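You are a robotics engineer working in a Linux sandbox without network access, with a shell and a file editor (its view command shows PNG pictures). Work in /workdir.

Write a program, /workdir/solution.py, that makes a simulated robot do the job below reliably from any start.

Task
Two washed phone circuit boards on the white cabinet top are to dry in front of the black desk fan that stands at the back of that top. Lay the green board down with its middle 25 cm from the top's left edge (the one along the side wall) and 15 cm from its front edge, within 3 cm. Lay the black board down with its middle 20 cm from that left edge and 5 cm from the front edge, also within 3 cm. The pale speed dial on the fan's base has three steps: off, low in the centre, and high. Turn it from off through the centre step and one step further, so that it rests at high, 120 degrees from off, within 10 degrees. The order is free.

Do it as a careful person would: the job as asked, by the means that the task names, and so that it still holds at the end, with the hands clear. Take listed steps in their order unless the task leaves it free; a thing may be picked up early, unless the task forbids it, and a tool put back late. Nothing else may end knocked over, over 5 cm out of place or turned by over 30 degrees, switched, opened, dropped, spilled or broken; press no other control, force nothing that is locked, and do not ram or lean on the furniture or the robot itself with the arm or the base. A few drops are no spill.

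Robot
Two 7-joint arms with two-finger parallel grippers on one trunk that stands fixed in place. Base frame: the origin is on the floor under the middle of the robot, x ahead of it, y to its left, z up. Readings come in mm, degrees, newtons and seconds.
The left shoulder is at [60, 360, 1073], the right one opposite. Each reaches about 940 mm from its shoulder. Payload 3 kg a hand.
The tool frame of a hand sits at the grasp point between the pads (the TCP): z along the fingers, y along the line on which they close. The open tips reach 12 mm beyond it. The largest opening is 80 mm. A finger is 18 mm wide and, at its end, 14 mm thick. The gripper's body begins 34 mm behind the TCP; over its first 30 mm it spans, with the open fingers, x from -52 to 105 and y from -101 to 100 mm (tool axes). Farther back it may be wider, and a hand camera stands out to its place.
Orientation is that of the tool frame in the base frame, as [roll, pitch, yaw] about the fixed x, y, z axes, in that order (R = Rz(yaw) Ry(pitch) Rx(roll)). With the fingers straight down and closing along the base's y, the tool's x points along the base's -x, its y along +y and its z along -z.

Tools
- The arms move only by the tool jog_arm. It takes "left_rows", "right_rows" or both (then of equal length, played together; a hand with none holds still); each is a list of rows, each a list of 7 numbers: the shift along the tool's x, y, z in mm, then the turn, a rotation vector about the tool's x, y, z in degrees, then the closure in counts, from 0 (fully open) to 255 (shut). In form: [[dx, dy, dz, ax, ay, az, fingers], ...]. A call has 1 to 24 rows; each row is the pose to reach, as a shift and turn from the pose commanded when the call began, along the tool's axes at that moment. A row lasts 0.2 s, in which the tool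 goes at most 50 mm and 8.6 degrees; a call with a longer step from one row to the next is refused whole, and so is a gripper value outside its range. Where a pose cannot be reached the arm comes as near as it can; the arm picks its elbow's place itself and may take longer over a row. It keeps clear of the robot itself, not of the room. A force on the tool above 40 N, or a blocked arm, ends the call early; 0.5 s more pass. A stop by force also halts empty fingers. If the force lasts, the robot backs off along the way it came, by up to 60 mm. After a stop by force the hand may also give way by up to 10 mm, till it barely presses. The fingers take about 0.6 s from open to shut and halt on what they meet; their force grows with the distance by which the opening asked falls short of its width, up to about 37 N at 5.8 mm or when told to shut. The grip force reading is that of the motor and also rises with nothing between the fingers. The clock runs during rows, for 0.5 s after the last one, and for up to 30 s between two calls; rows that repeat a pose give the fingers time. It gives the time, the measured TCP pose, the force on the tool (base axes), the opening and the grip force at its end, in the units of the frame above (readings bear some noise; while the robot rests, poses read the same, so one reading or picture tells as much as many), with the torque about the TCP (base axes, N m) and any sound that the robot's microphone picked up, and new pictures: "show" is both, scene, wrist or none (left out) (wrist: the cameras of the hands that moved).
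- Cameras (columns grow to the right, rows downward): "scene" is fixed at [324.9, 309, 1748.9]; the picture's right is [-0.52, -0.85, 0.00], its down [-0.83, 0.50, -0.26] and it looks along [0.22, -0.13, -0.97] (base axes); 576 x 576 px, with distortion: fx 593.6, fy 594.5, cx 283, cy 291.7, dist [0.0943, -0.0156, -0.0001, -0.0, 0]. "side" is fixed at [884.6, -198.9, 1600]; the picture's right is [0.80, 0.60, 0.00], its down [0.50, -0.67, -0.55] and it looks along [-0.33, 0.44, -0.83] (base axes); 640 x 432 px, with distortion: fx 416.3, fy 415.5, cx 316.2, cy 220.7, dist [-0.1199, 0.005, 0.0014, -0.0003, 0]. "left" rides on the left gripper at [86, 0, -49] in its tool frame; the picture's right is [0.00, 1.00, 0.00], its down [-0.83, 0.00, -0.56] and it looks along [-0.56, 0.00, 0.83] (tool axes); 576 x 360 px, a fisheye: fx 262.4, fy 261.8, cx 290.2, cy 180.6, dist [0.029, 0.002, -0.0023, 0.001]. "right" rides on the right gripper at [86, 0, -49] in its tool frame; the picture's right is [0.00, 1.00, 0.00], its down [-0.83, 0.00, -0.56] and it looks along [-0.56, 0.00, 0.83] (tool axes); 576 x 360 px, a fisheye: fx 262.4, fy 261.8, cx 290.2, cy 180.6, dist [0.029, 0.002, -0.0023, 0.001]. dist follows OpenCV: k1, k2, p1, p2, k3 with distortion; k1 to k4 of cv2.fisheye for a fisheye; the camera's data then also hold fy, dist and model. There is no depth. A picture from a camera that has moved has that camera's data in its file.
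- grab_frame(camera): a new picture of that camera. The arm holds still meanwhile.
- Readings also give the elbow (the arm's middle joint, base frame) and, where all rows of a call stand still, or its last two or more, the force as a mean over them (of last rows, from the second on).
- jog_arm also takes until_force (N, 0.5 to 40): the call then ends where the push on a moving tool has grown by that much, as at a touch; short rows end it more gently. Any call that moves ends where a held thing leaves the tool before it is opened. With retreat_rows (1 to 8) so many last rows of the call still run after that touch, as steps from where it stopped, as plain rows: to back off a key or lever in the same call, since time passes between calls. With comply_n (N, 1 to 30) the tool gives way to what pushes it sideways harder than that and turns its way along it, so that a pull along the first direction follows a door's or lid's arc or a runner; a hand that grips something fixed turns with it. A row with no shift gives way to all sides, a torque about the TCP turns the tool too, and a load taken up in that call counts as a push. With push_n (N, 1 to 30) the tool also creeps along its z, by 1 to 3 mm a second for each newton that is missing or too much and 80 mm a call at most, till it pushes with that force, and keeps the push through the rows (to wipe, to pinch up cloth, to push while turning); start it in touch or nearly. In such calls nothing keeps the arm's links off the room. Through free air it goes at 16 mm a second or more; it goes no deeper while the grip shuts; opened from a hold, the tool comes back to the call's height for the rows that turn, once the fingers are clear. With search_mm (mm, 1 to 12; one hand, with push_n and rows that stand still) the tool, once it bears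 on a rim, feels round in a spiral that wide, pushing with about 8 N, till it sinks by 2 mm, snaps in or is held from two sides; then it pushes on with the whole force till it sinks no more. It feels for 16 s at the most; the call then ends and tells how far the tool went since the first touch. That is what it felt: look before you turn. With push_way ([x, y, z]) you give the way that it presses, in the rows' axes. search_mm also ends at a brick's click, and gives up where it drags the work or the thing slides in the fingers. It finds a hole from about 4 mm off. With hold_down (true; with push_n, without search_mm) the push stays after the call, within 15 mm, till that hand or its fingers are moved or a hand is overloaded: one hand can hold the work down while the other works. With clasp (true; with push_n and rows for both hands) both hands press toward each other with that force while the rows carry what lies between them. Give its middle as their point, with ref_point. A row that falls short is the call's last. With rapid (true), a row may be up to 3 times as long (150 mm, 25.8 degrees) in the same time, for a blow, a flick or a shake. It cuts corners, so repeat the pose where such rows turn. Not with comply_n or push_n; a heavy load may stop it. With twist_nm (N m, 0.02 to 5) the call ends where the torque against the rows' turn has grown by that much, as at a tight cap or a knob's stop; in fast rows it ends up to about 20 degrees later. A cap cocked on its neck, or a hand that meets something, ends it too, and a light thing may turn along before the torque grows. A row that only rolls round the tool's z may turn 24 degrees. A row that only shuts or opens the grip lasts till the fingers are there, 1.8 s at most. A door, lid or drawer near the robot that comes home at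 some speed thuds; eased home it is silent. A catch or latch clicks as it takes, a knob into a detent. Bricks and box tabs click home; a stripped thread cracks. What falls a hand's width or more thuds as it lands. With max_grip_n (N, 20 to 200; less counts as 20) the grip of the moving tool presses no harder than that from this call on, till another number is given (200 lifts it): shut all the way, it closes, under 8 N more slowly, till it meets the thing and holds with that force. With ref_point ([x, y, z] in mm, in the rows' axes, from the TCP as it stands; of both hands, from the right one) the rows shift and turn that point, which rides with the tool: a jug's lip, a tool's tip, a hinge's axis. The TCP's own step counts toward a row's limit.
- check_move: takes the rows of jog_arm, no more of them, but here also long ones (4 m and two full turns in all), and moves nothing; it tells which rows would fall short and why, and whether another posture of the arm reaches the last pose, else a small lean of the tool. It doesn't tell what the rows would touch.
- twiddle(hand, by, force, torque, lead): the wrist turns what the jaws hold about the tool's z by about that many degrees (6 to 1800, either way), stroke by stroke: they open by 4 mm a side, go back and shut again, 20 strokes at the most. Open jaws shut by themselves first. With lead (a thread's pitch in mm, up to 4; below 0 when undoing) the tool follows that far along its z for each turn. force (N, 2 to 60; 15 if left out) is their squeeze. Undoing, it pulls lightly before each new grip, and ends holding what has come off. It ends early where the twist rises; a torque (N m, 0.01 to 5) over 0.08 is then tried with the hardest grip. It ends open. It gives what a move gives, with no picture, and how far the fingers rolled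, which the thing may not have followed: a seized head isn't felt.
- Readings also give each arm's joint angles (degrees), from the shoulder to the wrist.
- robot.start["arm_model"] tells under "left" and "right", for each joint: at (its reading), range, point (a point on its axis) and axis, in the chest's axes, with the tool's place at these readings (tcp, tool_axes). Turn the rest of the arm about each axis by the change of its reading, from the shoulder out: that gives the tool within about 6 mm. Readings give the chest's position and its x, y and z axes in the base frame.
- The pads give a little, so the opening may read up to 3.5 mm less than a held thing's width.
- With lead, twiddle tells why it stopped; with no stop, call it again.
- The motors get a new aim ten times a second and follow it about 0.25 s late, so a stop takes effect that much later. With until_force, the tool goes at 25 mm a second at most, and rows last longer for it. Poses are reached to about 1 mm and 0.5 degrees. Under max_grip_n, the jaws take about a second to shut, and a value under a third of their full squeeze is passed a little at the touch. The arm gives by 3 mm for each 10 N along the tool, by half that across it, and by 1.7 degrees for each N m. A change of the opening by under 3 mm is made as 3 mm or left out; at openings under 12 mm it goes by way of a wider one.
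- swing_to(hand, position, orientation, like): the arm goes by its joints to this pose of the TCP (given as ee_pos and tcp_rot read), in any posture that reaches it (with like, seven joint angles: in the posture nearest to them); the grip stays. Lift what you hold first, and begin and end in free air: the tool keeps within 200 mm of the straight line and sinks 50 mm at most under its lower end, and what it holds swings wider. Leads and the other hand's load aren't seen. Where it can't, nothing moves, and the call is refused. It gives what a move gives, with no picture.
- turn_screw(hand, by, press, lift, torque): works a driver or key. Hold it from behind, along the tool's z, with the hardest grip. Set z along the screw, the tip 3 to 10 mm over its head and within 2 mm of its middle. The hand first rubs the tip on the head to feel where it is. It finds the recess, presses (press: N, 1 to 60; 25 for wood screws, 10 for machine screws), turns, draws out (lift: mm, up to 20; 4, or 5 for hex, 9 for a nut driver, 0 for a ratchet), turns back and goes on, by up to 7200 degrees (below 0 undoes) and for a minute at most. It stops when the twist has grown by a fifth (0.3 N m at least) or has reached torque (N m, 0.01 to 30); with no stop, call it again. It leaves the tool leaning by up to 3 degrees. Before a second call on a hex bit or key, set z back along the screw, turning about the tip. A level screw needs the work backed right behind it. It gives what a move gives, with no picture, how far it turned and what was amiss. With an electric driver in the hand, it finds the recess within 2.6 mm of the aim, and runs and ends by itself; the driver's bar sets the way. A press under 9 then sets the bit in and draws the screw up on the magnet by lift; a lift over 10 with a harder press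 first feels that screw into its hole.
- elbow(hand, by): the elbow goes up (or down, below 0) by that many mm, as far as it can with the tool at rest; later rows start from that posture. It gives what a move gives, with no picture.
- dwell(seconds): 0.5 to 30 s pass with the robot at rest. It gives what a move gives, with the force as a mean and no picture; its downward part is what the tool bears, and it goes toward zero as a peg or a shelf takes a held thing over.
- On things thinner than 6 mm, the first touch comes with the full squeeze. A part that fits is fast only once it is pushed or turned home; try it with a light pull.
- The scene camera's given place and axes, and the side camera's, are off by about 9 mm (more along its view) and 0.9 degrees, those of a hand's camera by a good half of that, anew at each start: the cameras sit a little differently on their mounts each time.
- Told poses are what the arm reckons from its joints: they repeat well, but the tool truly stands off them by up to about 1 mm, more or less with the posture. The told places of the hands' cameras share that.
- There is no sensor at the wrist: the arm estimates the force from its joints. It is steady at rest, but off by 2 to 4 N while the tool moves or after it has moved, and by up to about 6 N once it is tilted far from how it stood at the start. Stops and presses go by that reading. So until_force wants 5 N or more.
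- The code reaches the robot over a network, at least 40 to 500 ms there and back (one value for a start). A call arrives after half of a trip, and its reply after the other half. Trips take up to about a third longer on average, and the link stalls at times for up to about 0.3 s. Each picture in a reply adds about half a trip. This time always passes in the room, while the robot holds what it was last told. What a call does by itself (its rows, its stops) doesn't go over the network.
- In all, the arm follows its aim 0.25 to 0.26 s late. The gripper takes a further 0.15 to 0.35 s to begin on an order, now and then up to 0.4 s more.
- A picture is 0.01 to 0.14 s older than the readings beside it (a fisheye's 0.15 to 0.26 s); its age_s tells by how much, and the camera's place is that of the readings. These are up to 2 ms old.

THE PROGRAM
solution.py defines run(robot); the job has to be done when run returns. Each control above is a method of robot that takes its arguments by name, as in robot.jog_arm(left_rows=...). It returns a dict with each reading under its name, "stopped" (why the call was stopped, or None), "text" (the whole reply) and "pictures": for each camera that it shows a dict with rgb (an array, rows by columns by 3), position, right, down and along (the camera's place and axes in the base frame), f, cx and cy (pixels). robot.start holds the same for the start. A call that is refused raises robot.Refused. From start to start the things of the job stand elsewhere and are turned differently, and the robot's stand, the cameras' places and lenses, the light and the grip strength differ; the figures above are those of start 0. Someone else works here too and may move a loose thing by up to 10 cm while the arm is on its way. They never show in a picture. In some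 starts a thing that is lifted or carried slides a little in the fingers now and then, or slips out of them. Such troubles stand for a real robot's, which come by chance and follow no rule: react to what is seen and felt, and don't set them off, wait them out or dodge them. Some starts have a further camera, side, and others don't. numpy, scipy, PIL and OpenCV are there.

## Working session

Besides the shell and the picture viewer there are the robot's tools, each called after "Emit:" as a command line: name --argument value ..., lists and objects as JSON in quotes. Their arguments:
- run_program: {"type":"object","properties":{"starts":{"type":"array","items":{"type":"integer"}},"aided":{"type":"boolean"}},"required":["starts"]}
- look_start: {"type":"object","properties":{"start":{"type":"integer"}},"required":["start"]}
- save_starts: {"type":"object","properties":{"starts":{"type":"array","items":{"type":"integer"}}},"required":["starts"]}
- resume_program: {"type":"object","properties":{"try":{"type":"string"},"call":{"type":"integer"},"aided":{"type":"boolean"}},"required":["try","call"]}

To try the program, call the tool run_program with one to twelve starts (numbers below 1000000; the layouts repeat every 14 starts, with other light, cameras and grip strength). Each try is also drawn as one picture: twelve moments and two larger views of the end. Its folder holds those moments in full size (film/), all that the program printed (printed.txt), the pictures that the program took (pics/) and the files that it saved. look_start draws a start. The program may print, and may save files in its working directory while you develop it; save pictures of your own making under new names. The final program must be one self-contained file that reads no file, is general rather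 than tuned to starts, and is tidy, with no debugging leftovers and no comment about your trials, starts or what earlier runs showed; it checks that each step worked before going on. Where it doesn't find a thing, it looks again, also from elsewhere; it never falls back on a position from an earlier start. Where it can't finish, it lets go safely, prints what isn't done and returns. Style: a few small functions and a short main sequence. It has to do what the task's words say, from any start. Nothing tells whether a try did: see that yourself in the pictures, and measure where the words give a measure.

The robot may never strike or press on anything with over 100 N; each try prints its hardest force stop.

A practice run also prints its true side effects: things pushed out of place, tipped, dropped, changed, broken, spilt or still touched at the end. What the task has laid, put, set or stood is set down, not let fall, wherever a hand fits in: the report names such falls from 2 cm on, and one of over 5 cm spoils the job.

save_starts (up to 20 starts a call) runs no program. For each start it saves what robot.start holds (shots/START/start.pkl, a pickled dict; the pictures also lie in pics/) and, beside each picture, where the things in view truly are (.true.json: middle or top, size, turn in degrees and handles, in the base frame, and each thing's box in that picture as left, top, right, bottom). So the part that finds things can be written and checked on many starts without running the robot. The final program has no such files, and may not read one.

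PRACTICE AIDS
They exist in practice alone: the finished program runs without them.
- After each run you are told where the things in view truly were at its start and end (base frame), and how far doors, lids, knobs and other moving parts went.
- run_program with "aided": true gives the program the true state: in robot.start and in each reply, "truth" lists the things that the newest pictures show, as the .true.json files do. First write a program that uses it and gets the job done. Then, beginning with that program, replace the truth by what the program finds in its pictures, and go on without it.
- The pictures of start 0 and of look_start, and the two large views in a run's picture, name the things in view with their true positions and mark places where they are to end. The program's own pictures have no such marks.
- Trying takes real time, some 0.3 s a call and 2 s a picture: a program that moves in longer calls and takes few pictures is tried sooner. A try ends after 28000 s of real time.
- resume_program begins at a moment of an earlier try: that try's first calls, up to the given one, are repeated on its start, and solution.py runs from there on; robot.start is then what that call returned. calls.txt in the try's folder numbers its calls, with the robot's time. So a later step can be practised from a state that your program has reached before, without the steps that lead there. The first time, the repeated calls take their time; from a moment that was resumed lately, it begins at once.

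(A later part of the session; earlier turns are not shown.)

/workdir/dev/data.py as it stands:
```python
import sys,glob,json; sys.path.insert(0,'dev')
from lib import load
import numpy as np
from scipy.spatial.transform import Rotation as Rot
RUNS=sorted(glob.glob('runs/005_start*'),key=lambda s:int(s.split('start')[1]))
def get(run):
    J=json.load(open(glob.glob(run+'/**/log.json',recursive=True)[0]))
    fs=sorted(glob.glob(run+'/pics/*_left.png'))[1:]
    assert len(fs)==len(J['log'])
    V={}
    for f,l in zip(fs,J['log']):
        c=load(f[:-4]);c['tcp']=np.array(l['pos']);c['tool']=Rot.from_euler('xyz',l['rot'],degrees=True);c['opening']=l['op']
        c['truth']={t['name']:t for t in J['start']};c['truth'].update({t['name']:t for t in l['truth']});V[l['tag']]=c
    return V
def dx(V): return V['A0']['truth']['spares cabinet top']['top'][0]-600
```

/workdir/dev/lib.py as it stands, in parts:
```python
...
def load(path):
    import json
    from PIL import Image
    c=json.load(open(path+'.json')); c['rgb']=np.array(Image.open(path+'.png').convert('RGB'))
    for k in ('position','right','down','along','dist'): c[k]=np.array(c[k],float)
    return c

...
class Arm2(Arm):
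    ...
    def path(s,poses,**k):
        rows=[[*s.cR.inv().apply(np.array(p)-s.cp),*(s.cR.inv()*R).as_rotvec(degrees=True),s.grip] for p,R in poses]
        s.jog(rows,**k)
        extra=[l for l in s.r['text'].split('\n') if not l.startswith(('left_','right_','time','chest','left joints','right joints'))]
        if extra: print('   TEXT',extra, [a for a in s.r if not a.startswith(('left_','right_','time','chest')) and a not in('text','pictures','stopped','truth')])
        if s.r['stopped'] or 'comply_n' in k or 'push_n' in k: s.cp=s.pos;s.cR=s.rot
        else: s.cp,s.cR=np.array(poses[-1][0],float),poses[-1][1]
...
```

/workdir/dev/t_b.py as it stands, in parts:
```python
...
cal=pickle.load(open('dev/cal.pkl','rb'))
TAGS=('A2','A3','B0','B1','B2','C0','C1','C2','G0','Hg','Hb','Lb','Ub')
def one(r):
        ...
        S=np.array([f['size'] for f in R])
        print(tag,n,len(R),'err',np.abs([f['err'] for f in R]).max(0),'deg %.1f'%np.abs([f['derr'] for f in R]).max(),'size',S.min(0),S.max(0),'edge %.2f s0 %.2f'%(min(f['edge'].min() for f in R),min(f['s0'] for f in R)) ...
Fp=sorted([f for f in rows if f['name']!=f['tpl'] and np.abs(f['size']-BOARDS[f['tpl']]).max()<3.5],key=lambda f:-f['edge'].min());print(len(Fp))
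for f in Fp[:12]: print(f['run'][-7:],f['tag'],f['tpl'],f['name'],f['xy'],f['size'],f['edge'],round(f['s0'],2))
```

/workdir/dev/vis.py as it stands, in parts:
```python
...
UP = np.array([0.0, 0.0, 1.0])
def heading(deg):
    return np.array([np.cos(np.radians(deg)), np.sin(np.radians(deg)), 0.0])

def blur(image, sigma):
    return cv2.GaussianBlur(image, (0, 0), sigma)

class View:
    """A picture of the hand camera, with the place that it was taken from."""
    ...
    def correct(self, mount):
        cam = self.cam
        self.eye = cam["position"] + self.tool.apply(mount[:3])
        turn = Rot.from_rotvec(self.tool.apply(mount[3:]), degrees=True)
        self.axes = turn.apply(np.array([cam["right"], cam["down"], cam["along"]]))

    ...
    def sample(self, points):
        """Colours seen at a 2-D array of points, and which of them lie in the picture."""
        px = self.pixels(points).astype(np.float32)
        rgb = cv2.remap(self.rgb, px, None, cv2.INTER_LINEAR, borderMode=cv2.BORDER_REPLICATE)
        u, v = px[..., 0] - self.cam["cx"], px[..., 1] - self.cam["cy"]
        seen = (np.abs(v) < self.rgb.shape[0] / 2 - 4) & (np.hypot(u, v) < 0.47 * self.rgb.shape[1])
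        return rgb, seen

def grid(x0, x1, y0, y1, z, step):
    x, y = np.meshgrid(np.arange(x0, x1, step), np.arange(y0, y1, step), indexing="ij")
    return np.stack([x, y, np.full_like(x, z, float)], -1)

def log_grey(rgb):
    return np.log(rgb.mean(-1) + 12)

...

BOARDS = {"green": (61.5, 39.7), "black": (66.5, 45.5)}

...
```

View /tmp/m.png

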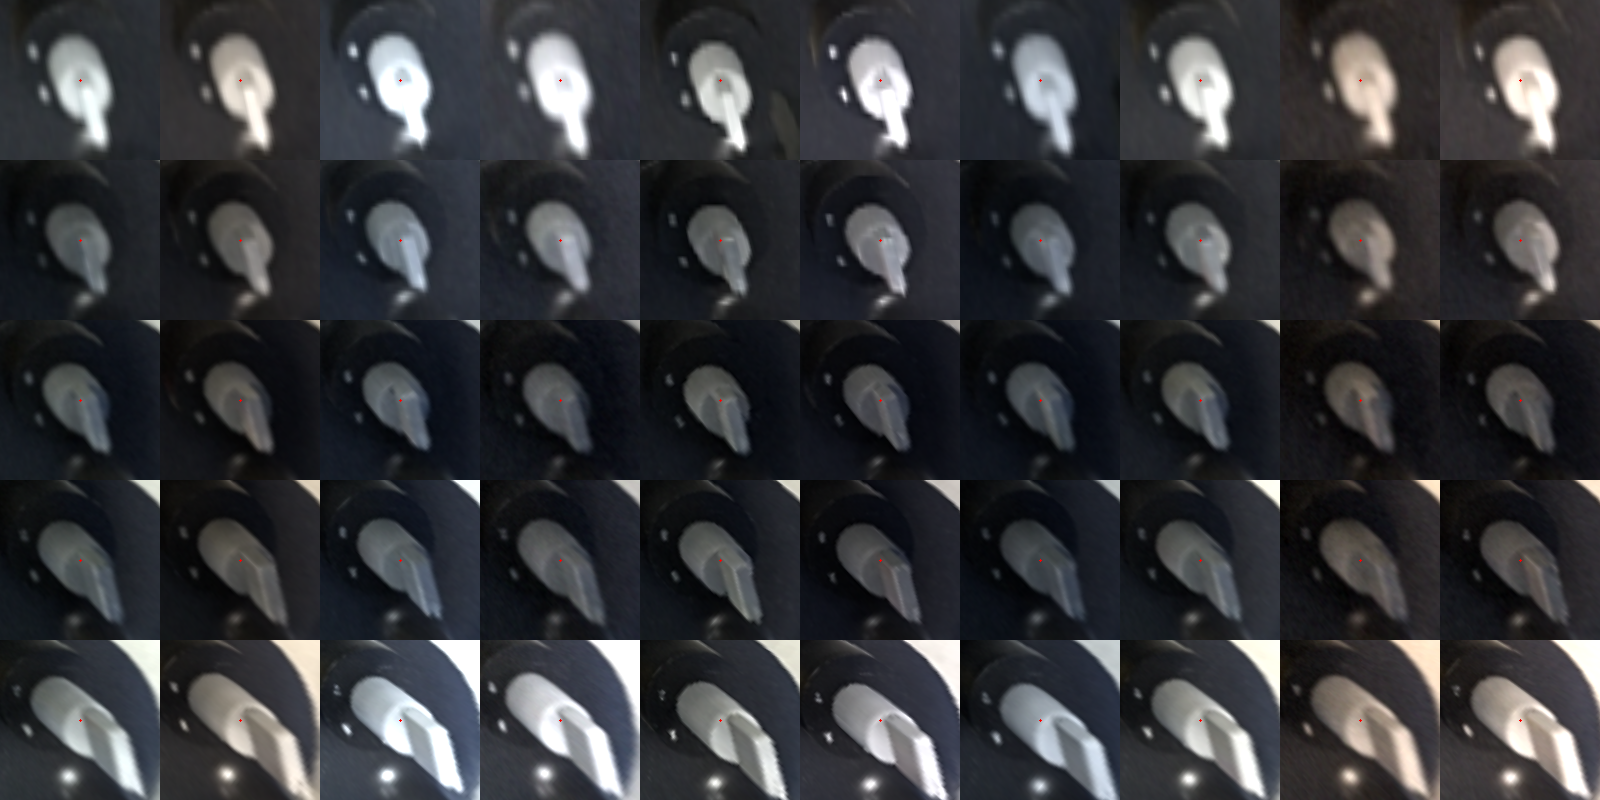

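```bash
cd /workdir; python3 - <<'E'
s=open('dev/vis.py').read()
i=s.index('BOARDS = ')
s=s[:i]+'''SIZES = {"green": (62.0, 40.0), "black": (67.5, 46.0)}

def slopes(view, plane, floor=0.025):
    """Direction in which a picture of a plane grows brighter; of full length at edges steeper than floor."""
    rgb, seen = view.sample(plane)
    slope = np.stack(np.gradient(blur(log_grey(rgb), 1.1)), -1) * seen[..., None]
    return slope / np.hypot(np.linalg.norm(slope, axis=-1, keepdims=True), floor)

def edge_votes(slope, points, normal):
    """For every cell: how clearly an edge that brightens along normal runs through these offsets from it."""
    cells = np.rint(points).astype(int)
    reach = np.abs(cells).max(0)
    kernel = np.zeros(2 * reach + 1, np.float32)
    np.add.at(kernel, tuple((cells + reach).T), 1 / len(cells))
    return cv2.filter2D(slope @ normal.astype(np.float32), -1, kernel, borderType=cv2.BORDER_CONSTANT)

def outline(deg, size):
    """Points on the four sides of a rectangle, and the sides' outward normals."""
    u, v = heading(deg)[:2], heading(deg + 90)[:2]
    t = np.linspace(-0.38, 0.38, 16)[:, None]
    long_side, short_side = t * size[0] * u, t * size[1] * v
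    normals = np.array([u, -u, v, -v])
    return np.array([short_side, short_side, long_side, long_side]) + (normals * np.repeat(size, 2)[:, None] / 2)[:, None], normals

def fit_outline(slope, cell, deg, size):
    """Moves each side of a rectangle onto the steepest edge near it: middle, turn and size."""
    shifts, fits = np.arange(-4, 4.1, 0.25), []
    for turn in deg + np.arange(-5, 5.1, 0.5):
        points, normals = outline(turn, size)
        at = np.moveaxis(cell + points + shifts[:, None, None, None] * normals[:, None], -1, 0)
        rise = sum(map_coordinates(slope[..., k], at, order=1).mean(-1) * normals[:, k] for k in (0, 1))
        out = shifts[rise.argmax(0)]
        fits.append((rise.max(0).sum(), cell + out @ normals / 2, turn, size + out[::2] + out[1::2]))
    return max(fits, key=lambda fit: fit[0])[1:]

def find_boards(view, box, z):
    plane, size = grid(*box, z, 1.0), np.mean(list(SIZES.values()), 0)
    slope, soft = slopes(view, plane), slopes(view, plane, 0.25)
    votes = [np.min([cv2.dilate(edge_votes(slope, *side), np.ones((5, 5))) for side in zip(*outline(deg, size))], 0)
             for deg in range(0, 180, 5)]
    score, turn, found = np.max(votes, 0), 5 * np.argmax(votes, 0), []
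    while score.max() > 0.5:
        score_=score.max()
        i, j = np.unravel_index(score.argmax(), score.shape)
        cv2.circle(score, (int(j), int(i)), 30, 0, -1)
        cell, deg, seen_size = fit_outline(soft, np.array([i, j]), turn[i, j], size)
        name = min(SIZES, key=lambda name: np.linalg.norm(seen_size - SIZES[name]))
        found.append(dict(tpl=name, xy=plane[0, 0, :2] + cell, deg=deg, size=seen_size, s0=score_))
    return found

def find_corner(views, z):
    plane = grid(views[0].eye[0] - 100, views[0].eye[0] + 450, -100, 800, z, 2.0)
    slope = np.mean([slopes(view, plane) for view in views], 0)
    best = (0, None, None)
    for deg in np.arange(-10, 10.1, 0.5):
        back, right = heading(deg)[:2], heading(deg - 90)[:2]
        score = np.minimum(edge_votes(slope, np.arange(3, 170)[:, None] * right, back),
                           edge_votes(slope, np.arange(3, 35)[:, None] * back, right))
        score=score*0.5+0.25*(edge_votes(slope, np.arange(3, 170)[:, None] * right, back)+edge_votes(slope, np.arange(3, 35)[:, None] * back, right))
        if score.max() > best[0]:
            best = (score.max(), plane[np.unravel_index(score.argmax(), score.shape)], deg)
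    return best

def spot_knob(view, box, z):
    plane = grid(*box, z + 45, 2.0)
    rgb, seen = view.sample(plane)
    grey = log_grey(rgb)
    ring = cv2.circle(np.zeros((41, 41), np.uint8), (20, 20), 19, 1)
    score = (cv2.erode(blur(grey, 1), np.ones((7, 7))) - cv2.dilate(blur(grey, 2.5), ring)) * seen
    i,j=np.unravel_index(score.argmax(), score.shape); s=score.max()
    cv2.circle(score,(int(j),int(i)),20,0,-1)
    return s, plane[i,j], score.max()

def knob_shape(view, top, deg, step):
    """The knob's outline as this view shows it on the level of its top, with the pointer toward deg."""
    body = [16 * heading(a) + h * UP for a in range(0, 360, 15) for h in (-15, 0)]
    bar = [l * heading(deg) + w * heading(deg + 90) + h * UP for l in (-12, 20) for w in (-4.5, 4.5) for h in (0, 10)]
    half, sight = int(42 / step), top - view.eye
    mask = np.zeros((2 * half + 1, 2 * half + 1), np.uint8)
    for part in (body, bar):
        rays = sight + part
        cells = (rays * sight[2] / rays[:, 2:] - sight)[:, 1::-1] / step + half
        cv2.fillConvexPoly(mask, cv2.convexHull(np.rint(16 * cells).astype(np.int32)), 255, cv2.LINE_8, 4)
    return blur(mask.astype(np.float32), 1.5)

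def fit_knob(view, top, step=0.5):
    plane = grid(top[0] - 62, top[0] + 62, top[1] - 62, top[1] + 62, top[2], step)
    edges = lambda image: np.stack(np.gradient(image), -1)
    image = edges(blur(log_grey(view.sample(plane)[0]), 2))
    image /= np.hypot(np.linalg.norm(image, axis=-1, keepdims=True), 0.05)
    fits = np.array([cv2.matchTemplate(image, edges(knob_shape(view, top, deg, step)), cv2.TM_CCORR_NORMED) for deg in range(0, 360, 4)])
    k, i, j = np.unravel_index(fits.argmax(), fits.shape)
    return fits.max(), plane[i + int(42 / step), j + int(42 / step)], 4 * k
'''
open('dev/vis.py','w').write(s)
s=open('dev/t_b.py').read().replace('BOARDS','SIZES').replace("'edge %.2f s0 %.2f'%(min(f['edge'].min() for f in R),min(f['s0'] for f in R))","'s0 %.2f'%min(f['s0'] for f in R)").replace("-f['edge'].min()","-f['s0']").replace("f['edge'],","").replace("('A2','A3','B0','B1','B2','C0','C1','C2','G0','Hg','Hb','Lb','Ub')","('A2','B0','C0','G0','Hg','Hb','Lb')").replace("<3.5","<4.5")
open('dev/t_b.py','w').write(s)
E
cat > dev/t_k.py <<'E'
import sys,time,pickle; sys.path.insert(0,'dev')
from data import *; from vis import *
np.set_printoptions(precision=1,suppress=True,linewidth=200)
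cal=pickle.load(open('dev/cal.pkl','rb'))
for r in RUNS:
    V=get(r);d=dx(V);m,z=cal[r];W={t:View(V[t],V[t]['tool']) for t in V}
    for v in W.values(): v.correct(m)
    t=time.time();s,c,deg=find_corner([W[t] for t in('A2','A1','A3')],z-3);t=time.time()-t
    out=[r[-7:],'corner %.2f'%s,c[:2]-[450+d,530],deg,'|']
    for tag in('A2','A3','B0','B3'):
        s,p,s2=spot_knob(W[tag],(450+d,950+d,-150,530),z-3);out+=['%.2f/%.2f'%(s,s2),p[:2]-[787+d,353]]
    out+=['|']
    for tag in('B3','D0','D1'):
        s,p,deg=fit_knob(W[tag],np.array([790.+d,350,z-3+51]));out+=['%.2f'%s,p[:2]-[787+d,353],deg]
    print(*out)
print(t)
E
python3 dev/t_k.py; time python3 dev/t_b.py
```

```text
_start0 corner 0.99 [-2.4  2. ] 0.0 | 0.90/0.15 [9. 1.] 0.88/0.26 [11.  3.] 1.01/0.13 [11.  7.] 0.66/0.30 [9. 9.] | 0.51 [1.5 0. ] 20 0.51 [ 1.  -0.5] 20 0.53 [2.5 0.5] 24
_start1 corner 0.99 [-3.2  4. ] 0.0 | 0.71/0.19 [11.  5.] 0.84/0.23 [11.  5.] 0.98/0.14 [13.  5.] 0.65/0.21 [11.  9.] | 0.52 [1.5 1.5] 20 0.52 [1.  0.5] 20 0.54 [1.5 2. ] 20
_start2 corner 0.99 [-2.6  2. ] 0.0 | 0.85/0.07 [9. 1.] 0.87/0.29 [11.  1.] 0.98/0.09 [11.  7.] 0.64/0.19 [7. 9.] | 0.52 [0.5 0. ] 20 0.51 [ 0.5 -0.5] 20 0.52 [0.5 0. ] 24
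_start4 corner 0.99 [-4.  2.] 0.0 | 0.62/0.12 [11.  5.] 0.62/0.27 [13.  1.] 1.00/0.19 [11.  3.] 0.70/0.21 [9. 7.] | 0.51 [0.5 1. ] 20 0.48 [1.5 0. ] 20 0.51 [2. 1.] 20
_start6 corner 0.99 [-1.4  2. ] 0.0 | 0.79/0.17 [-5. -7.] 0.87/0.17 [15.  3.] 1.04/0.16 [15.  3.] 0.63/0.43 [11.  9.] | 0.52 [3. 1.] 20 0.53 [2.5 0. ] 20 0.52 [2.5 0.5] 24
_start7 corner 0.99 [-2.6  2. ] 0.0 | 0.85/0.08 [11.  5.] 0.86/0.21 [13.  1.] 1.02/0.09 [13.  3.] 0.74/0.17 [9. 9.] | 0.51 [2.5 0. ] 16 0.50 [ 1.5 -1. ] 24 0.53 [ 3.5 -0.5] 24
_start8 corner 0.99 [-4.1  4. ] 0.5 | 0.09/0.07 [ 161. -383.] 0.70/0.33 [11.  7.] 1.03/0.23 [13.  5.] 0.76/0.22 [11. 11.] | 0.52 [2. 3.] 20 0.51 [1. 2.] 20 0.52 [1.5 2. ] 24
_start9 corner 0.99 [-1.9  4. ] 0.0 | 0.91/0.14 [11. -1.] 0.86/0.26 [11.  5.] 1.00/0.10 [13.  3.] 0.75/0.22 [9. 9.] | 0.51 [ 1.5 -0.5] 24 0.50 [ 0.5 -1.5] 24 0.52 [ 1.5 -0.5] 24
start10 corner 0.99 [-4.3  2. ] 0.5 | 0.75/0.18 [9. 7.] 0.85/0.23 [11.  3.] 0.98/0.16 [11.  5.] 0.61/0.23 [ 7. 13.] | 0.47 [-0.5  2. ] 24 0.47 [0.5 1. ] 20 0.49 [1. 2.] 24
start11 corner 0.99 [-6.  4.] 0.5 | 0.79/0.08 [11.  7.] 0.83/0.26 [11.  9.] 1.00/0.21 [13.  7.] 0.63/0.19 [ 7. 15.] | 0.51 [0.5 5. ] 20 0.49 [1.5 1.5] 24 0.50 [2.  2.5] 24
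start13 corner 0.99 [-1.9  2. ] -0.5 | 0.86/0.17 [9. 1.] 0.93/0.13 [ 9. -1.] 1.01/0.14 [11.  1.] 0.75/0.20 [5. 7.] | 0.52 [-0.5 -1. ] 20 0.52 [ 0.  -0.5] 20 0.52 [ 0. -2.] 20
start17 corner 0.99 [-0.9  4. ] -1.5 | 0.45/0.19 [-1. -9.] 0.52/0.35 [15.  1.] 0.96/0.18 [13.  3.] 0.75/0.23 [13.  9.] | 0.51 [3.  2.5] 20 0.51 [0.5 0.5] 20 0.52 [2.5 1.5] 24
1.0201425552368164
A2 green 12 err [2.01 1.36] deg 1.0 size [61.25 38.  ] [62.75 40.25] s0 0.95
B0 green 12 err [2.4  1.34] deg 0.5 size [61.25 38.75] [62.25 40.  ] s0 0.97
C0 green 12 err [1.74 2.32] deg 0.5 size [61.25 39.25] [62.25 40.  ] s0 0.97
G0 green 12 err [3.33 1.96] deg 1.0 size [60.75 38.5 ] [62.5 40. ] s0 0.97
Hg green 12 err [3.29 1.67] deg 0.5 size [62.   40.25] [63.25 41.  ] s0 0.96
Hb green 12 err [2.8  2.19] deg 1.0 size [61.5 39.5] [63.75 41.  ] s0 0.85
Lb green 4 err [4.31 3.25] deg 5.0 size [61.75 41.25] [65.75 43.25] s0 0.70
A2 black 12 err [2.83 1.95] deg 1.0 size [66.5  45.25] [67.5  46.25] s0 0.97
B0 black 12 err [3.31 2.29] deg 1.5 size [66.25 45.75] [67.75 46.5 ] s0 0.91
C0 black 12 err [2.28 2.65] deg 1.0 size [67.25 45.5 ] [68.25 47.  ] s0 0.94
G0 black 12 err [2.72 2.59] deg 1.0 size [66.5  45.75] [67.5  46.25] s0 0.98
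Hg black 7 err [3.07 2.24] deg 1.0 size [67.   45.75] [68.75 47.75] s0 0.77
Hb black 12 err [1.93 3.59] deg 1.5 size [67.5 46. ] [69.   46.75] s0 0.95
Lb black 10 err [1.75 3.39] deg 1.0 size [68.5 46.5] [70.25 48.  ] s0 0.80
101
start11 C0 green None [782.5   2.5] [61.25 37.  ] 0.85
start10 C0 green None [779.13   2.01] [60.25 36.75] 0.84
start10 Hg green None [667.32 391.36] [60.25 43.  ] 0.83
_start0 C0 green None [779.63   0.01] [60.25 37.75] 0.82
start13 Hb green None [760.15  44.02] [64.75 42.  ] 0.81
start13 C0 green None [776.     0.88] [60.5 38. ] 0.8
_start0 Hb green None [751.56 109.77] [59.25 43.  ] 0.78
start17 Hg green None [752.3 404.9] [58.75 39.5 ] 0.78
_start7 Hb green None [750.29   1.49] [62.75 40.25] 0.77
_start1 C0 green None [778.73   4.25] [60.25 37.5 ] 0.76
_start4 C0 green None [833.5  -0.5] [61.25 41.  ] 0.76
_start8 C0 green None [827.25   8.25] [59.25 36.5 ] 0.76
real	1m38.168s
user	3m8.553s
sys	0m5.050s
```

```bash
cd /workdir; python3 - <<'E'
import sys,pickle;sys.path.insert(0,'dev')
from data import *; from vis import *
from PIL import Image
np.set_printoptions(precision=2,suppress=True,linewidth=200)
cal=pickle.load(open('dev/cal.pkl','rb'));ims=[]
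for r in RUNS:
    V=get(r);d=dx(V);m,z=cal[r];v=View(V['Lb'],V['Lb']['tool']);v.correct(m)
    c=V['Lb']['tcp'];box=(c[0]-64,c[0]+64,c[1]-64,c[1]+64)
    print(r[-7:],[[ (f['tpl'],f['xy']-c[:2],f['size'],round(float(f['s0']),2)) for f in find_boards(v,box,z+dz)] for dz in(-1,1)])
    ims.append(np.clip(v.sample(grid(*box,z-1,0.5))[0]*1.6,0,255).astype(np.uint8)[:256,:256])
Image.fromarray(np.vstack([np.hstack(ims[:6]),np.hstack(ims[6:])])).save('/tmp/m.png')
E
```

```text
_start0 [[('black', array([1.05, 0.88]), array([69.25, 47.  ]), 0.88)], [('black', array([-0.87, -0.23]), array([67.5 , 45.75]), 0.88)]]
_start1 [[('black', array([-0.11, -1.38]), array([70.25, 47.75]), 0.8)], [('black', array([-2.75, -0.8 ]), array([68.25, 46.5 ]), 0.83)]]
_start2 [[('green', array([4.19, 0.94]), array([68.  , 38.75]), 0.61)], [('green', array([3.34, 3.16]), array([66.5, 36.5]), 0.65)]]
_start4 [[('black', array([ 1.55, -0.9 ]), array([70. , 47.5]), 0.94)], [('black', array([-0.65, -2.17]), array([67.75, 46.  ]), 0.94)]]
_start6 [[('black', array([0.83, 0.12]), array([69.75, 47.25]), 0.94)], [('black', array([-1.32, -0.69]), array([68., 46.]), 0.94)]]
_start7 [[('black', array([ 2.15, -3.67]), array([69.5, 47.5]), 0.82)], [('black', array([-0.22, -3.6 ]), array([67.75, 46.25]), 0.84)]]
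_start8 [[('black', array([0.76, 0.44]), array([68.75, 47.25]), 0.97), ('green', array([-33.39, -13.35]), array([64.5 , 40.75]), 0.54)], [('black', array([-0.45,  2.31]), array([67., 46.]), 0.97), ('green', array([-33.59, -11.32]), array([64.  , 39.75]), 0.53)]]
_start9 [[('black', array([ 0.95, -2.71]), array([69.  , 46.75]), 0.97)], [('black', array([-0.75, -4.04]), array([67.25, 45.5 ]), 0.96)]]
start10 [[('black', array([-0.21,  1.69]), array([70., 48.]), 0.95)], [('black', array([-1.46, -0.36]), array([68. , 46.5]), 0.95)]]
start11 [[('black', array([-1.17, -0.96]), array([70.  , 48.25]), 0.96)], [('black', array([-2.34,  1.12]), array([68.25, 46.75]), 0.96)]]
start13 [[], []]
start17 [[('black', array([ 1.35, -2.42]), array([69.75, 47.25]), 0.88)], [('black', array([-0.51, -0.8 ]), array([68.  , 46.25]), 0.88)]]
```

View /tmp/m.png

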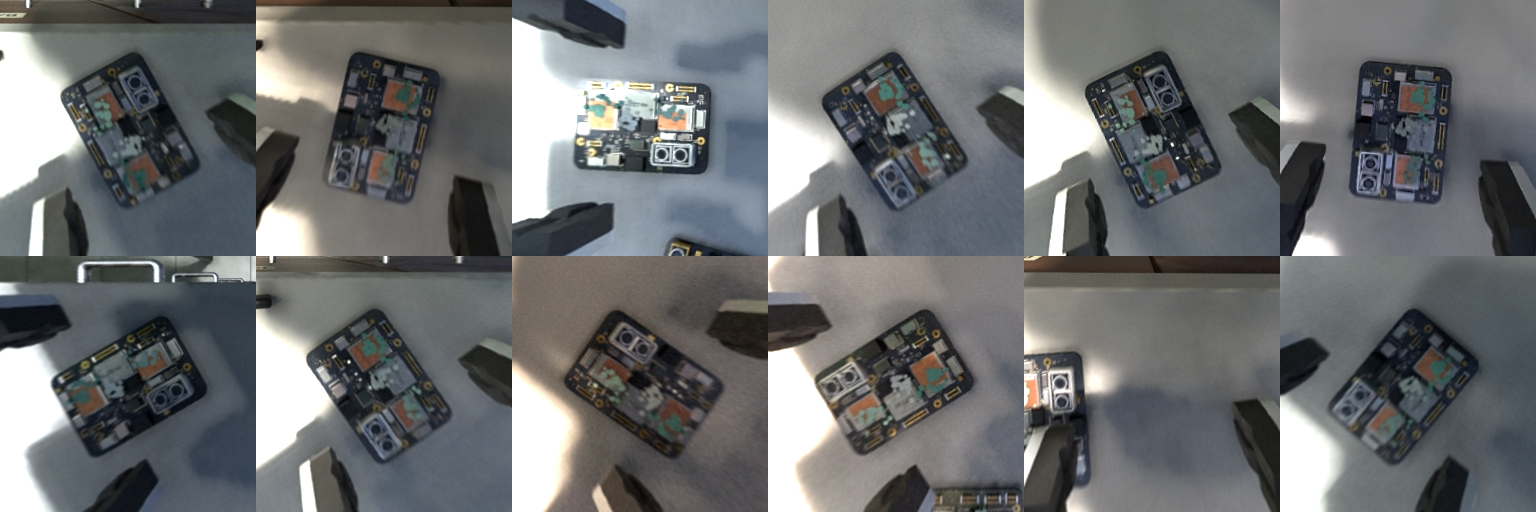

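```bash
cd /workdir; cat dev/kin.py | tail -60; cat runs/004_start3/printed.txt | cut -c1-230 | grep -v "^{" | head -60
```

```text
import sys,pickle; sys.path.insert(0,'dev')
from lib import *
from scipy.optimize import least_squares
M=pickle.load(open('shots/0/start.pkl','rb'))['arm_model']['left']
CH=np.array([0,0,1073.])
def fk(q):
    R=np.eye(3);t=np.zeros(3);pts=[];axs=[]
    for i in range(7):
        p=np.array(M['point'][i]);a=np.array(M['axis'][i]);a=a/np.linalg.norm(a)
        pts.append(R@p+t+CH);axs.append(R@a)
        Ri=Rot.from_rotvec(a*np.radians(q[i]-M['at'][i])).as_matrix()
        t=t+R@(p-Ri@p);R=R@Ri
    return R@np.array(M['tcp'])+t+CH,R@np.array(M['tool_axes']).T,np.array(pts),np.array(axs)
RG=np.array(M['range'])
def ik(p,R,q0,ey=None):
    def f(q):
        P,A,pts,_=fk(q)
        r=[P-p,300*Rot.from_matrix(R.as_matrix().T@A).as_rotvec(),0.003*(q-q0)]
        if ey is not None: r.append([0.01*(pts[3][1]-ey)])
        return np.concatenate(r)
    s=least_squares(f,np.clip(q0,RG[:,0]+1,RG[:,1]-1),bounds=(RG[:,0],RG[:,1]))
    return s.x,np.linalg.norm(s.fun[:6])
def box(x,y,z,n=7):
    return np.stack(np.meshgrid(np.linspace(*x,n),np.linspace(*y,3*n),np.linspace(*z,n)),-1).reshape(-1,3)
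HAND={'body':box((-32,32),(-102,102),(-100,-34)),'block':box((-54,-30),(-18,18),(-90,-36)),'cam':np.array([[105,y,-54] for y in(-14,14)]+[[83,y,-34] for y in (-14,14)]+[[90,0,-74]])}
U=np.array([np.cos(np.radians(15)),np.sin(np.radians(15)),0]);V=np.array([-U[1],U[0],0])
def guard(P,dx):
    d=P-[787+dx,353,1065];u=d@U;r=np.hypot(d@V,d[:,2])
    a=np.maximum(np.maximum(-14-u,u-75),0);b=np.maximum(r-134,0)
    return np.where((a==0)&(b==0),-np.minimum(u+14,134-r),np.hypot(a,b))
def bottle(P,dx):
    a=np.array([np.cos(np.radians(-70)),np.sin(np.radians(-70)),0]);d=P-[580+dx,450,935]
    s=np.abs(d@a);t=np.abs(d@[-a[1],a[0],0]);z=np.abs(d[:,2])
    return np.sqrt(np.maximum(np.hypot(np.maximum(s-27,0),t)-29,0)**2+np.maximum(z-135,0)**2)
def spheres(q):
    P,A,pts,ax=fk(q);W=pts[4];S=[]
    for z in np.linspace(-110,-250,6): S.append([*(P+A[:,2]*z),48])
    sg=-1
    for k in np.linspace(-15,85,5): S.append([*(W+sg*ax[5]*k),52])
    for k in np.linspace(0,1,5): S.append([*((W+sg*ax[5]*90)*(1-k)+(W+ax[4]*230+sg*ax[5]*30)*k),45])
    for k in np.linspace(200,380,4): S.append([*(W+ax[4]*k),62])
    return np.array(S)
if __name__=='__main__':
    q=[11.6, 23.9, -5.0, 119.4, -66.6, 23.1, 102.3];print(fk(q)[0],fk(q)[2][4],fk(q)[3][5])
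    for dx in (0,100):
      for tilt in (35,42):
        q0=np.array(q)
        for az in (-15,0,15,30,45,60,75,90,105):
            R=hand_rot(az,tilt);p=np.array([787+dx,353,854])
            q0,e=ik(p,R,q0,ey=320);S=spheres(q0)
            H={k:R.apply(v)+p for k,v in HAND.items()}
            print(dx,tilt,az,'err %.1f'%e,q0.round(),'guard',{k:round(guard(v,dx).min()) for k,v in H.items() if k!='cam'},'arm',round((guard(S[:,:3],dx)-S[:,3]).min()),'bottle',round(min(bottle(v,dx).min() for v in H.values())),round((bottle(S[:,:3],dx)-S[:,3]).min()),'camz',round(H['cam'][:,2].min()),'armz',round((S[:,2]-S[:,3]).min()))
over t 10.8 pos [762.6, 139.3, 901.0] err [-0.4  0.3  1. ] [-0.  -0.1  0.1] F [-0.2, 1.3, 0.0] op 71.0 gf 0.0 q [  5  46  17  78 -14  59  90]
low t 12.2 pos [763.0, 138.8, 822.2] err [ 0.  -0.2  0.2] [-0.  -0.1 -0. ] F [1.3, 1.6, 1.0] op 71.0 gf 0.1 q [  6  52  15  77 -15  52  90]
STOP stopped in row 8 (left hand): the force on the tool changed by as much as was asked; the commanded pose now lies on the row's line, as far along as the tool got
   TEXT ["stopped in row 8 (left hand): the force on the tool changed by as much as was asked; the commanded pose now lies on the row's line, as far along as the tool got"] ["left joints allow a turn about the tool's z of", 'stopp
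touch t 14.5 pos [762.6, 139.1, 813.7] err [0. 0. 0.] [0. 0. 0.] F [0.7, 2.1, 1.9] op 71.0 gf 0.3 q [  7  53  14  77 -15  51  90]
backoff t 15.8 pos [762.7, 139.0, 813.8] err [ 0.1 -0.1 -0.9] [0. 0. 0.] F [0.5, 2.0, 1.6] op 71.0 gf 0.1 q [  7  53  14  77 -15  51  90]
shut t 18.8 pos [762.9, 138.8, 814.2] err [ 0.3 -0.3 -0.5] [ 0.   0.3 -0.1] F [0.3, 1.3, 1.3] op 38.1 gf 19.7 q [  7  53  14  77 -15  52  90]
lift t 20.2 pos [763.0, 139.0, 839.5] err [ 0.4 -0.1 -0.2] [ 0.   0.3 -0.1] F [-0.3, 1.6, -0.2] op 38.1 gf 20.2 q [  7  51  15  78 -14  54  90]
carry t 22.4 pos [700.1, 279.9, 839.0] err [ 0.1 -0.1 -0.7] [ 0.   0.5 -0. ] F [-0.1, -2.0, -0.5] op 38.1 gf 20.0 q [ -8  36  16 105 -14  42  66]
STOP stopped in row 5 (left hand): the force on the tool changed by as much as was asked; the commanded pose now lies on the row's line, as far along as the tool got
   TEXT ["stopped in row 5 (left hand): the force on the tool changed by as much as was asked; the commanded pose now lies on the row's line, as far along as the tool got"] ["left joints allow a turn about the tool's z of", 'stopp
touch t 25.7 pos [700.7, 279.6, 814.0] err [0. 0. 0.] [0. 0. 0.] F [-1.0, -0.4, 0.6] op 38.1 gf 20.1 q [ -8  39  17 104 -16  40  68]
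open t 27.2 pos [700.8, 279.6, 814.0] err [0.1 0.  0. ] [0. 0. 0.] F [-0.7, -0.4, 0.5] op 71.0 gf 0.0 q [ -8  39  17 104 -16  40  68]
up t 28.6 pos [698.8, 280.7, 900.0] err [-1.2  0.7  0. ] [ 0.  -0.3 -0.1] F [0.4, 1.4, -0.5] op 71.0 gf 0.1 q [-10  30  19 105 -12  47  65]
over t 32.1 pos [659.6, 166.9, 900.0] err [-1.4  0.9  0. ] [-0.  -0.4 -0.2] F [-0.5, 0.6, 1.0] op 71.0 gf 0.0 q [-16  32  36 108 -25  48  -6]
low t 33.5 pos [659.8, 166.6, 821.3] err [-1.2  0.6 -0.7] [ 0.  -0.3 -0.1] F [0.3, 0.3, 2.9] op 71.0 gf 0.0 q [-12  40  31 108 -30  41  -3]
STOP stopped in row 5 (left hand): the force on the tool changed by as much as was asked; the commanded pose now lies on the row's line, as far along as the tool got
   TEXT ["stopped in row 5 (left hand): the force on the tool changed by as much as was asked; the commanded pose now lies on the row's line, as far along as the tool got"] ["left joints allow a turn about the tool's z of", 'stopp
touch t 35.3 pos [660.5, 166.5, 815.5] err [0. 0. 0.] [0. 0. 0.] F [-1.4, 0.8, 3.6] op 71.0 gf 0.1 q [-11  40  30 107 -30  40  -3]
backoff t 36.6 pos [660.4, 166.3, 816.5] err [-0.1 -0.2  0. ] [ 0.1 -0.1  0. ] F [-1.2, 0.9, 2.9] op 71.0 gf 0.1 q [-11  40  30 108 -30  40  -3]
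shut t 41.3 pos [660.4, 166.2, 816.5] err [-0.1 -0.3  0. ] [ 0.1 -0.1  0. ] F [-1.2, 0.9, 2.9] op 0.0 gf 7.1 q [-11  40  30 108 -30  40  -3]
lift t 42.7 pos [660.5, 166.2, 841.7] err [ 0.  -0.3  0.2] [ 0.1 -0.1 -0.1] F [0.2, 0.6, -0.5] op 0.0 gf 6.3 q [-12  37  32 108 -29  42  -4]
carry t 46.1 pos [599.8, 329.6, 841.3] err [-0.2 -0.4 -0.2] [-0.2  0.3 -0. ] F [0.0, -0.7, 1.4] op 0.0 gf 6.5 q [-12  21  14 129 -10  31  60]
STOP stopped in row 6 (left hand): the force on the tool changed by as much as was asked; the commanded pose now lies on the row's line, as far along as the tool got
   TEXT ["stopped in row 6 (left hand): the force on the tool changed by as much as was asked; the commanded pose now lies on the row's line, as far along as the tool got"] ["left joints allow a turn about the tool's z of", 'stopp
touch t 49.4 pos [599.5, 329.1, 812.3] err [0. 0. 0.] [0. 0. 0.] F [0.0, 1.9, 3.8] op 0.0 gf 7.4 q [-13  26  15 128 -13  28  62]
open t 51.1 pos [599.5, 329.5, 812.4] err [0.  0.4 0.1] [0. 0. 0.] F [-0.3, 2.1, 2.3] op 70.7 gf 0.1 q [-13  26  15 128 -13  28  62]
up t 52.5 pos [599.6, 330.3, 900.0] err [-0.4  0.3  0. ] [0. 0. 0.] F [0.3, 0.6, 1.1] op 70.7 gf 0.1 q [-15  14  18 129  -7  38  58]
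pre t 55.4 pos [804.1, 256.3, 935.3] err [0.7 2.9 0.3] [-0.1 -0.3  0.1] F [-1.0, 0.9, -0.3] op 54.9 gf 0.0 q [ 16  38  -3  90 -58  46 105]
pre2 t 57.9 pos [848.6, 308.9, 855.4] err [0.2 1.9 0.4] [-0.1 -0.2  0.2] F [-1.1, 1.6, -1.3] op 54.9 gf 0.0 q [ 11  52  -4  78 -60  41 104]
in t 60.9 pos [885.0, 352.0, 855.8] err [-0.1  1.3  0.8] [-0.1 -0.2  0.2] F [-1.1, 1.9, -0.7] op 54.9 gf 0.1 q [  7  58  -3  68 -57  40  97]
az67 t 63.3 pos [885.6, 351.0, 855.3] err [-0.2  0.8  0.3] [-0.1 -0.2  0.1] F [-0.8, 2.1, -1.4] op 54.9 gf 0.1 q [ 10  67  -3  52 -48  59 101]
shut t 65.6 pos [885.8, 350.8, 855.6] err [-0.   0.6  0.6] [-0.1 -0.2 -0.1] F [3.7, 1.5, -1.3] op 30.7 gf 16.8 q [ 10  67  -4  52 -48  59 101]
0.2
az37 t 68.0 pos [885.0, 351.4, 855.7] err [0.4 0.2 0.7] [-0.   0.1  0.4] F [1.6, 1.4, -0.7] op 30.7 gf 19.8 q [  5  56  -4  74 -61  28  91]
29.9 [887.0, 353.0, 847.0]
open t 69.3 pos [884.5, 352.5, 856.7] err [-0.1  1.3  1.7] [-0.   0.1  0.4] F [1.6, 4.6, -1.6] op 54.7 gf 0.1 q [  5  56  -4  74 -61  28  91]
30.0 [887.0, 353.0, 847.0]
az67 t 71.8 pos [885.5, 350.9, 855.7] err [-0.3  0.7  0.7] [ 0.2 -0.1  0.2] F [0.1, 2.4, -0.4] op 54.7 gf 0.1 q [ 10  67  -3  51 -49  60 101]
shut t 74.8 pos [886.3, 351.5, 856.2] err [0.5 1.3 1.2] [ 0.1 -0.   0.2] F [0.1, 2.6, -1.1] op 31.2 gf 16.6 q [ 10  67  -3  51 -49  60 101]
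30.5
   TEXT ['heard: click'] ["left joints allow a turn about the tool's z of", 'heard']
az37 t 77.3 pos [885.4, 351.8, 856.2] err [0.8 0.6 1.2] [ 0.2 -0.1  0.4] F [6.8, 2.0, -0.3] op 31.2 gf 16.9 q [  5  56  -4  74 -62  28  92]
60.5 [887.0, 353.0, 847.0]
open t 79.1 pos [885.4, 351.8, 856.1] err [0.8 0.6 1.1] [ 0.1 -0.   0.4] F [1.1, 3.4, -0.7] op 55.2 gf 0.0 q [  5  56  -4  74 -62  28  91]
60.5 [887.0, 353.0, 847.0]
az67 t 81.6 pos [886.2, 351.9, 855.6] err [0.4 1.7 0.6] [ 0.1 -0.2  0.2] F [0.3, 2.3, 0.4] op 55.2 gf 0.0 q [ 10  67  -4  51 -48  59 101]
shut t 84.0 pos [886.3, 351.5, 855.9] err [0.5 1.3 0.9] [ 0.2 -0.2  0.2] F [-0.2, 2.7, 0.3] op 31.4 gf 16.3 q [ 10  67  -5  51 -48  59 101]
60.7
az37 t 86.5 pos [885.3, 352.2, 855.8] err [0.7 1.  0.8] [ 0.2 -0.2  0.2] F [6.1, 1.4, 0.2] op 31.4 gf 17.0 q [  6  56  -6  74 -61  27  91]
90.7 [887.0, 353.0, 847.0]
open t 88.3 pos [885.2, 352.1, 855.6] err [0.6 0.9 0.6] [ 0.2 -0.2  0.2] F [1.1, 1.8, 0.0] op 54.4 gf 0.1 q [  6  56  -6  74 -61  27  91]
90.7 [887.0, 353.0, 847.0]
az67 t 90.8 pos [885.6, 351.3, 856.4] err [-0.2  1.1  1.4] [ 0.1 -0.2  0.2] F [-0.1, 2.9, 0.6] op 54.4 gf 0.1 q [ 11  67  -6  52 -46  59 100]
shut t 93.3 pos [886.1, 351.7, 856.0] err [0.3 1.5 1. ] [ 0.3 -0.3  0.1] F [-0.5, 2.3, -0.2] op 30.6 gf 20.8 q [ 11  67  -6  51 -46  59 100]
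90.8
   TEXT ['heard: click'] ["left joints allow a turn about the tool's z of", 'heard']
az37 t 95.7 pos [885.5, 352.2, 856.0] err [0.9 1.  1. ] [ 0.2 -0.2  0.8] F [7.3, 1.9, -0.6] op 30.6 gf 21.0 q [  7  56  -7  74 -59  27  91]
120.0 [887.0, 353.0, 847.0]
open t 97.5 pos [885.5, 352.1, 855.8] err [0.9 0.9 0.8] [ 0.2 -0.2  0.7] F [1.9, 3.6, -0.8] op 54.6 gf 0.0 q [  7  56  -7  74 -59  27  91]
```

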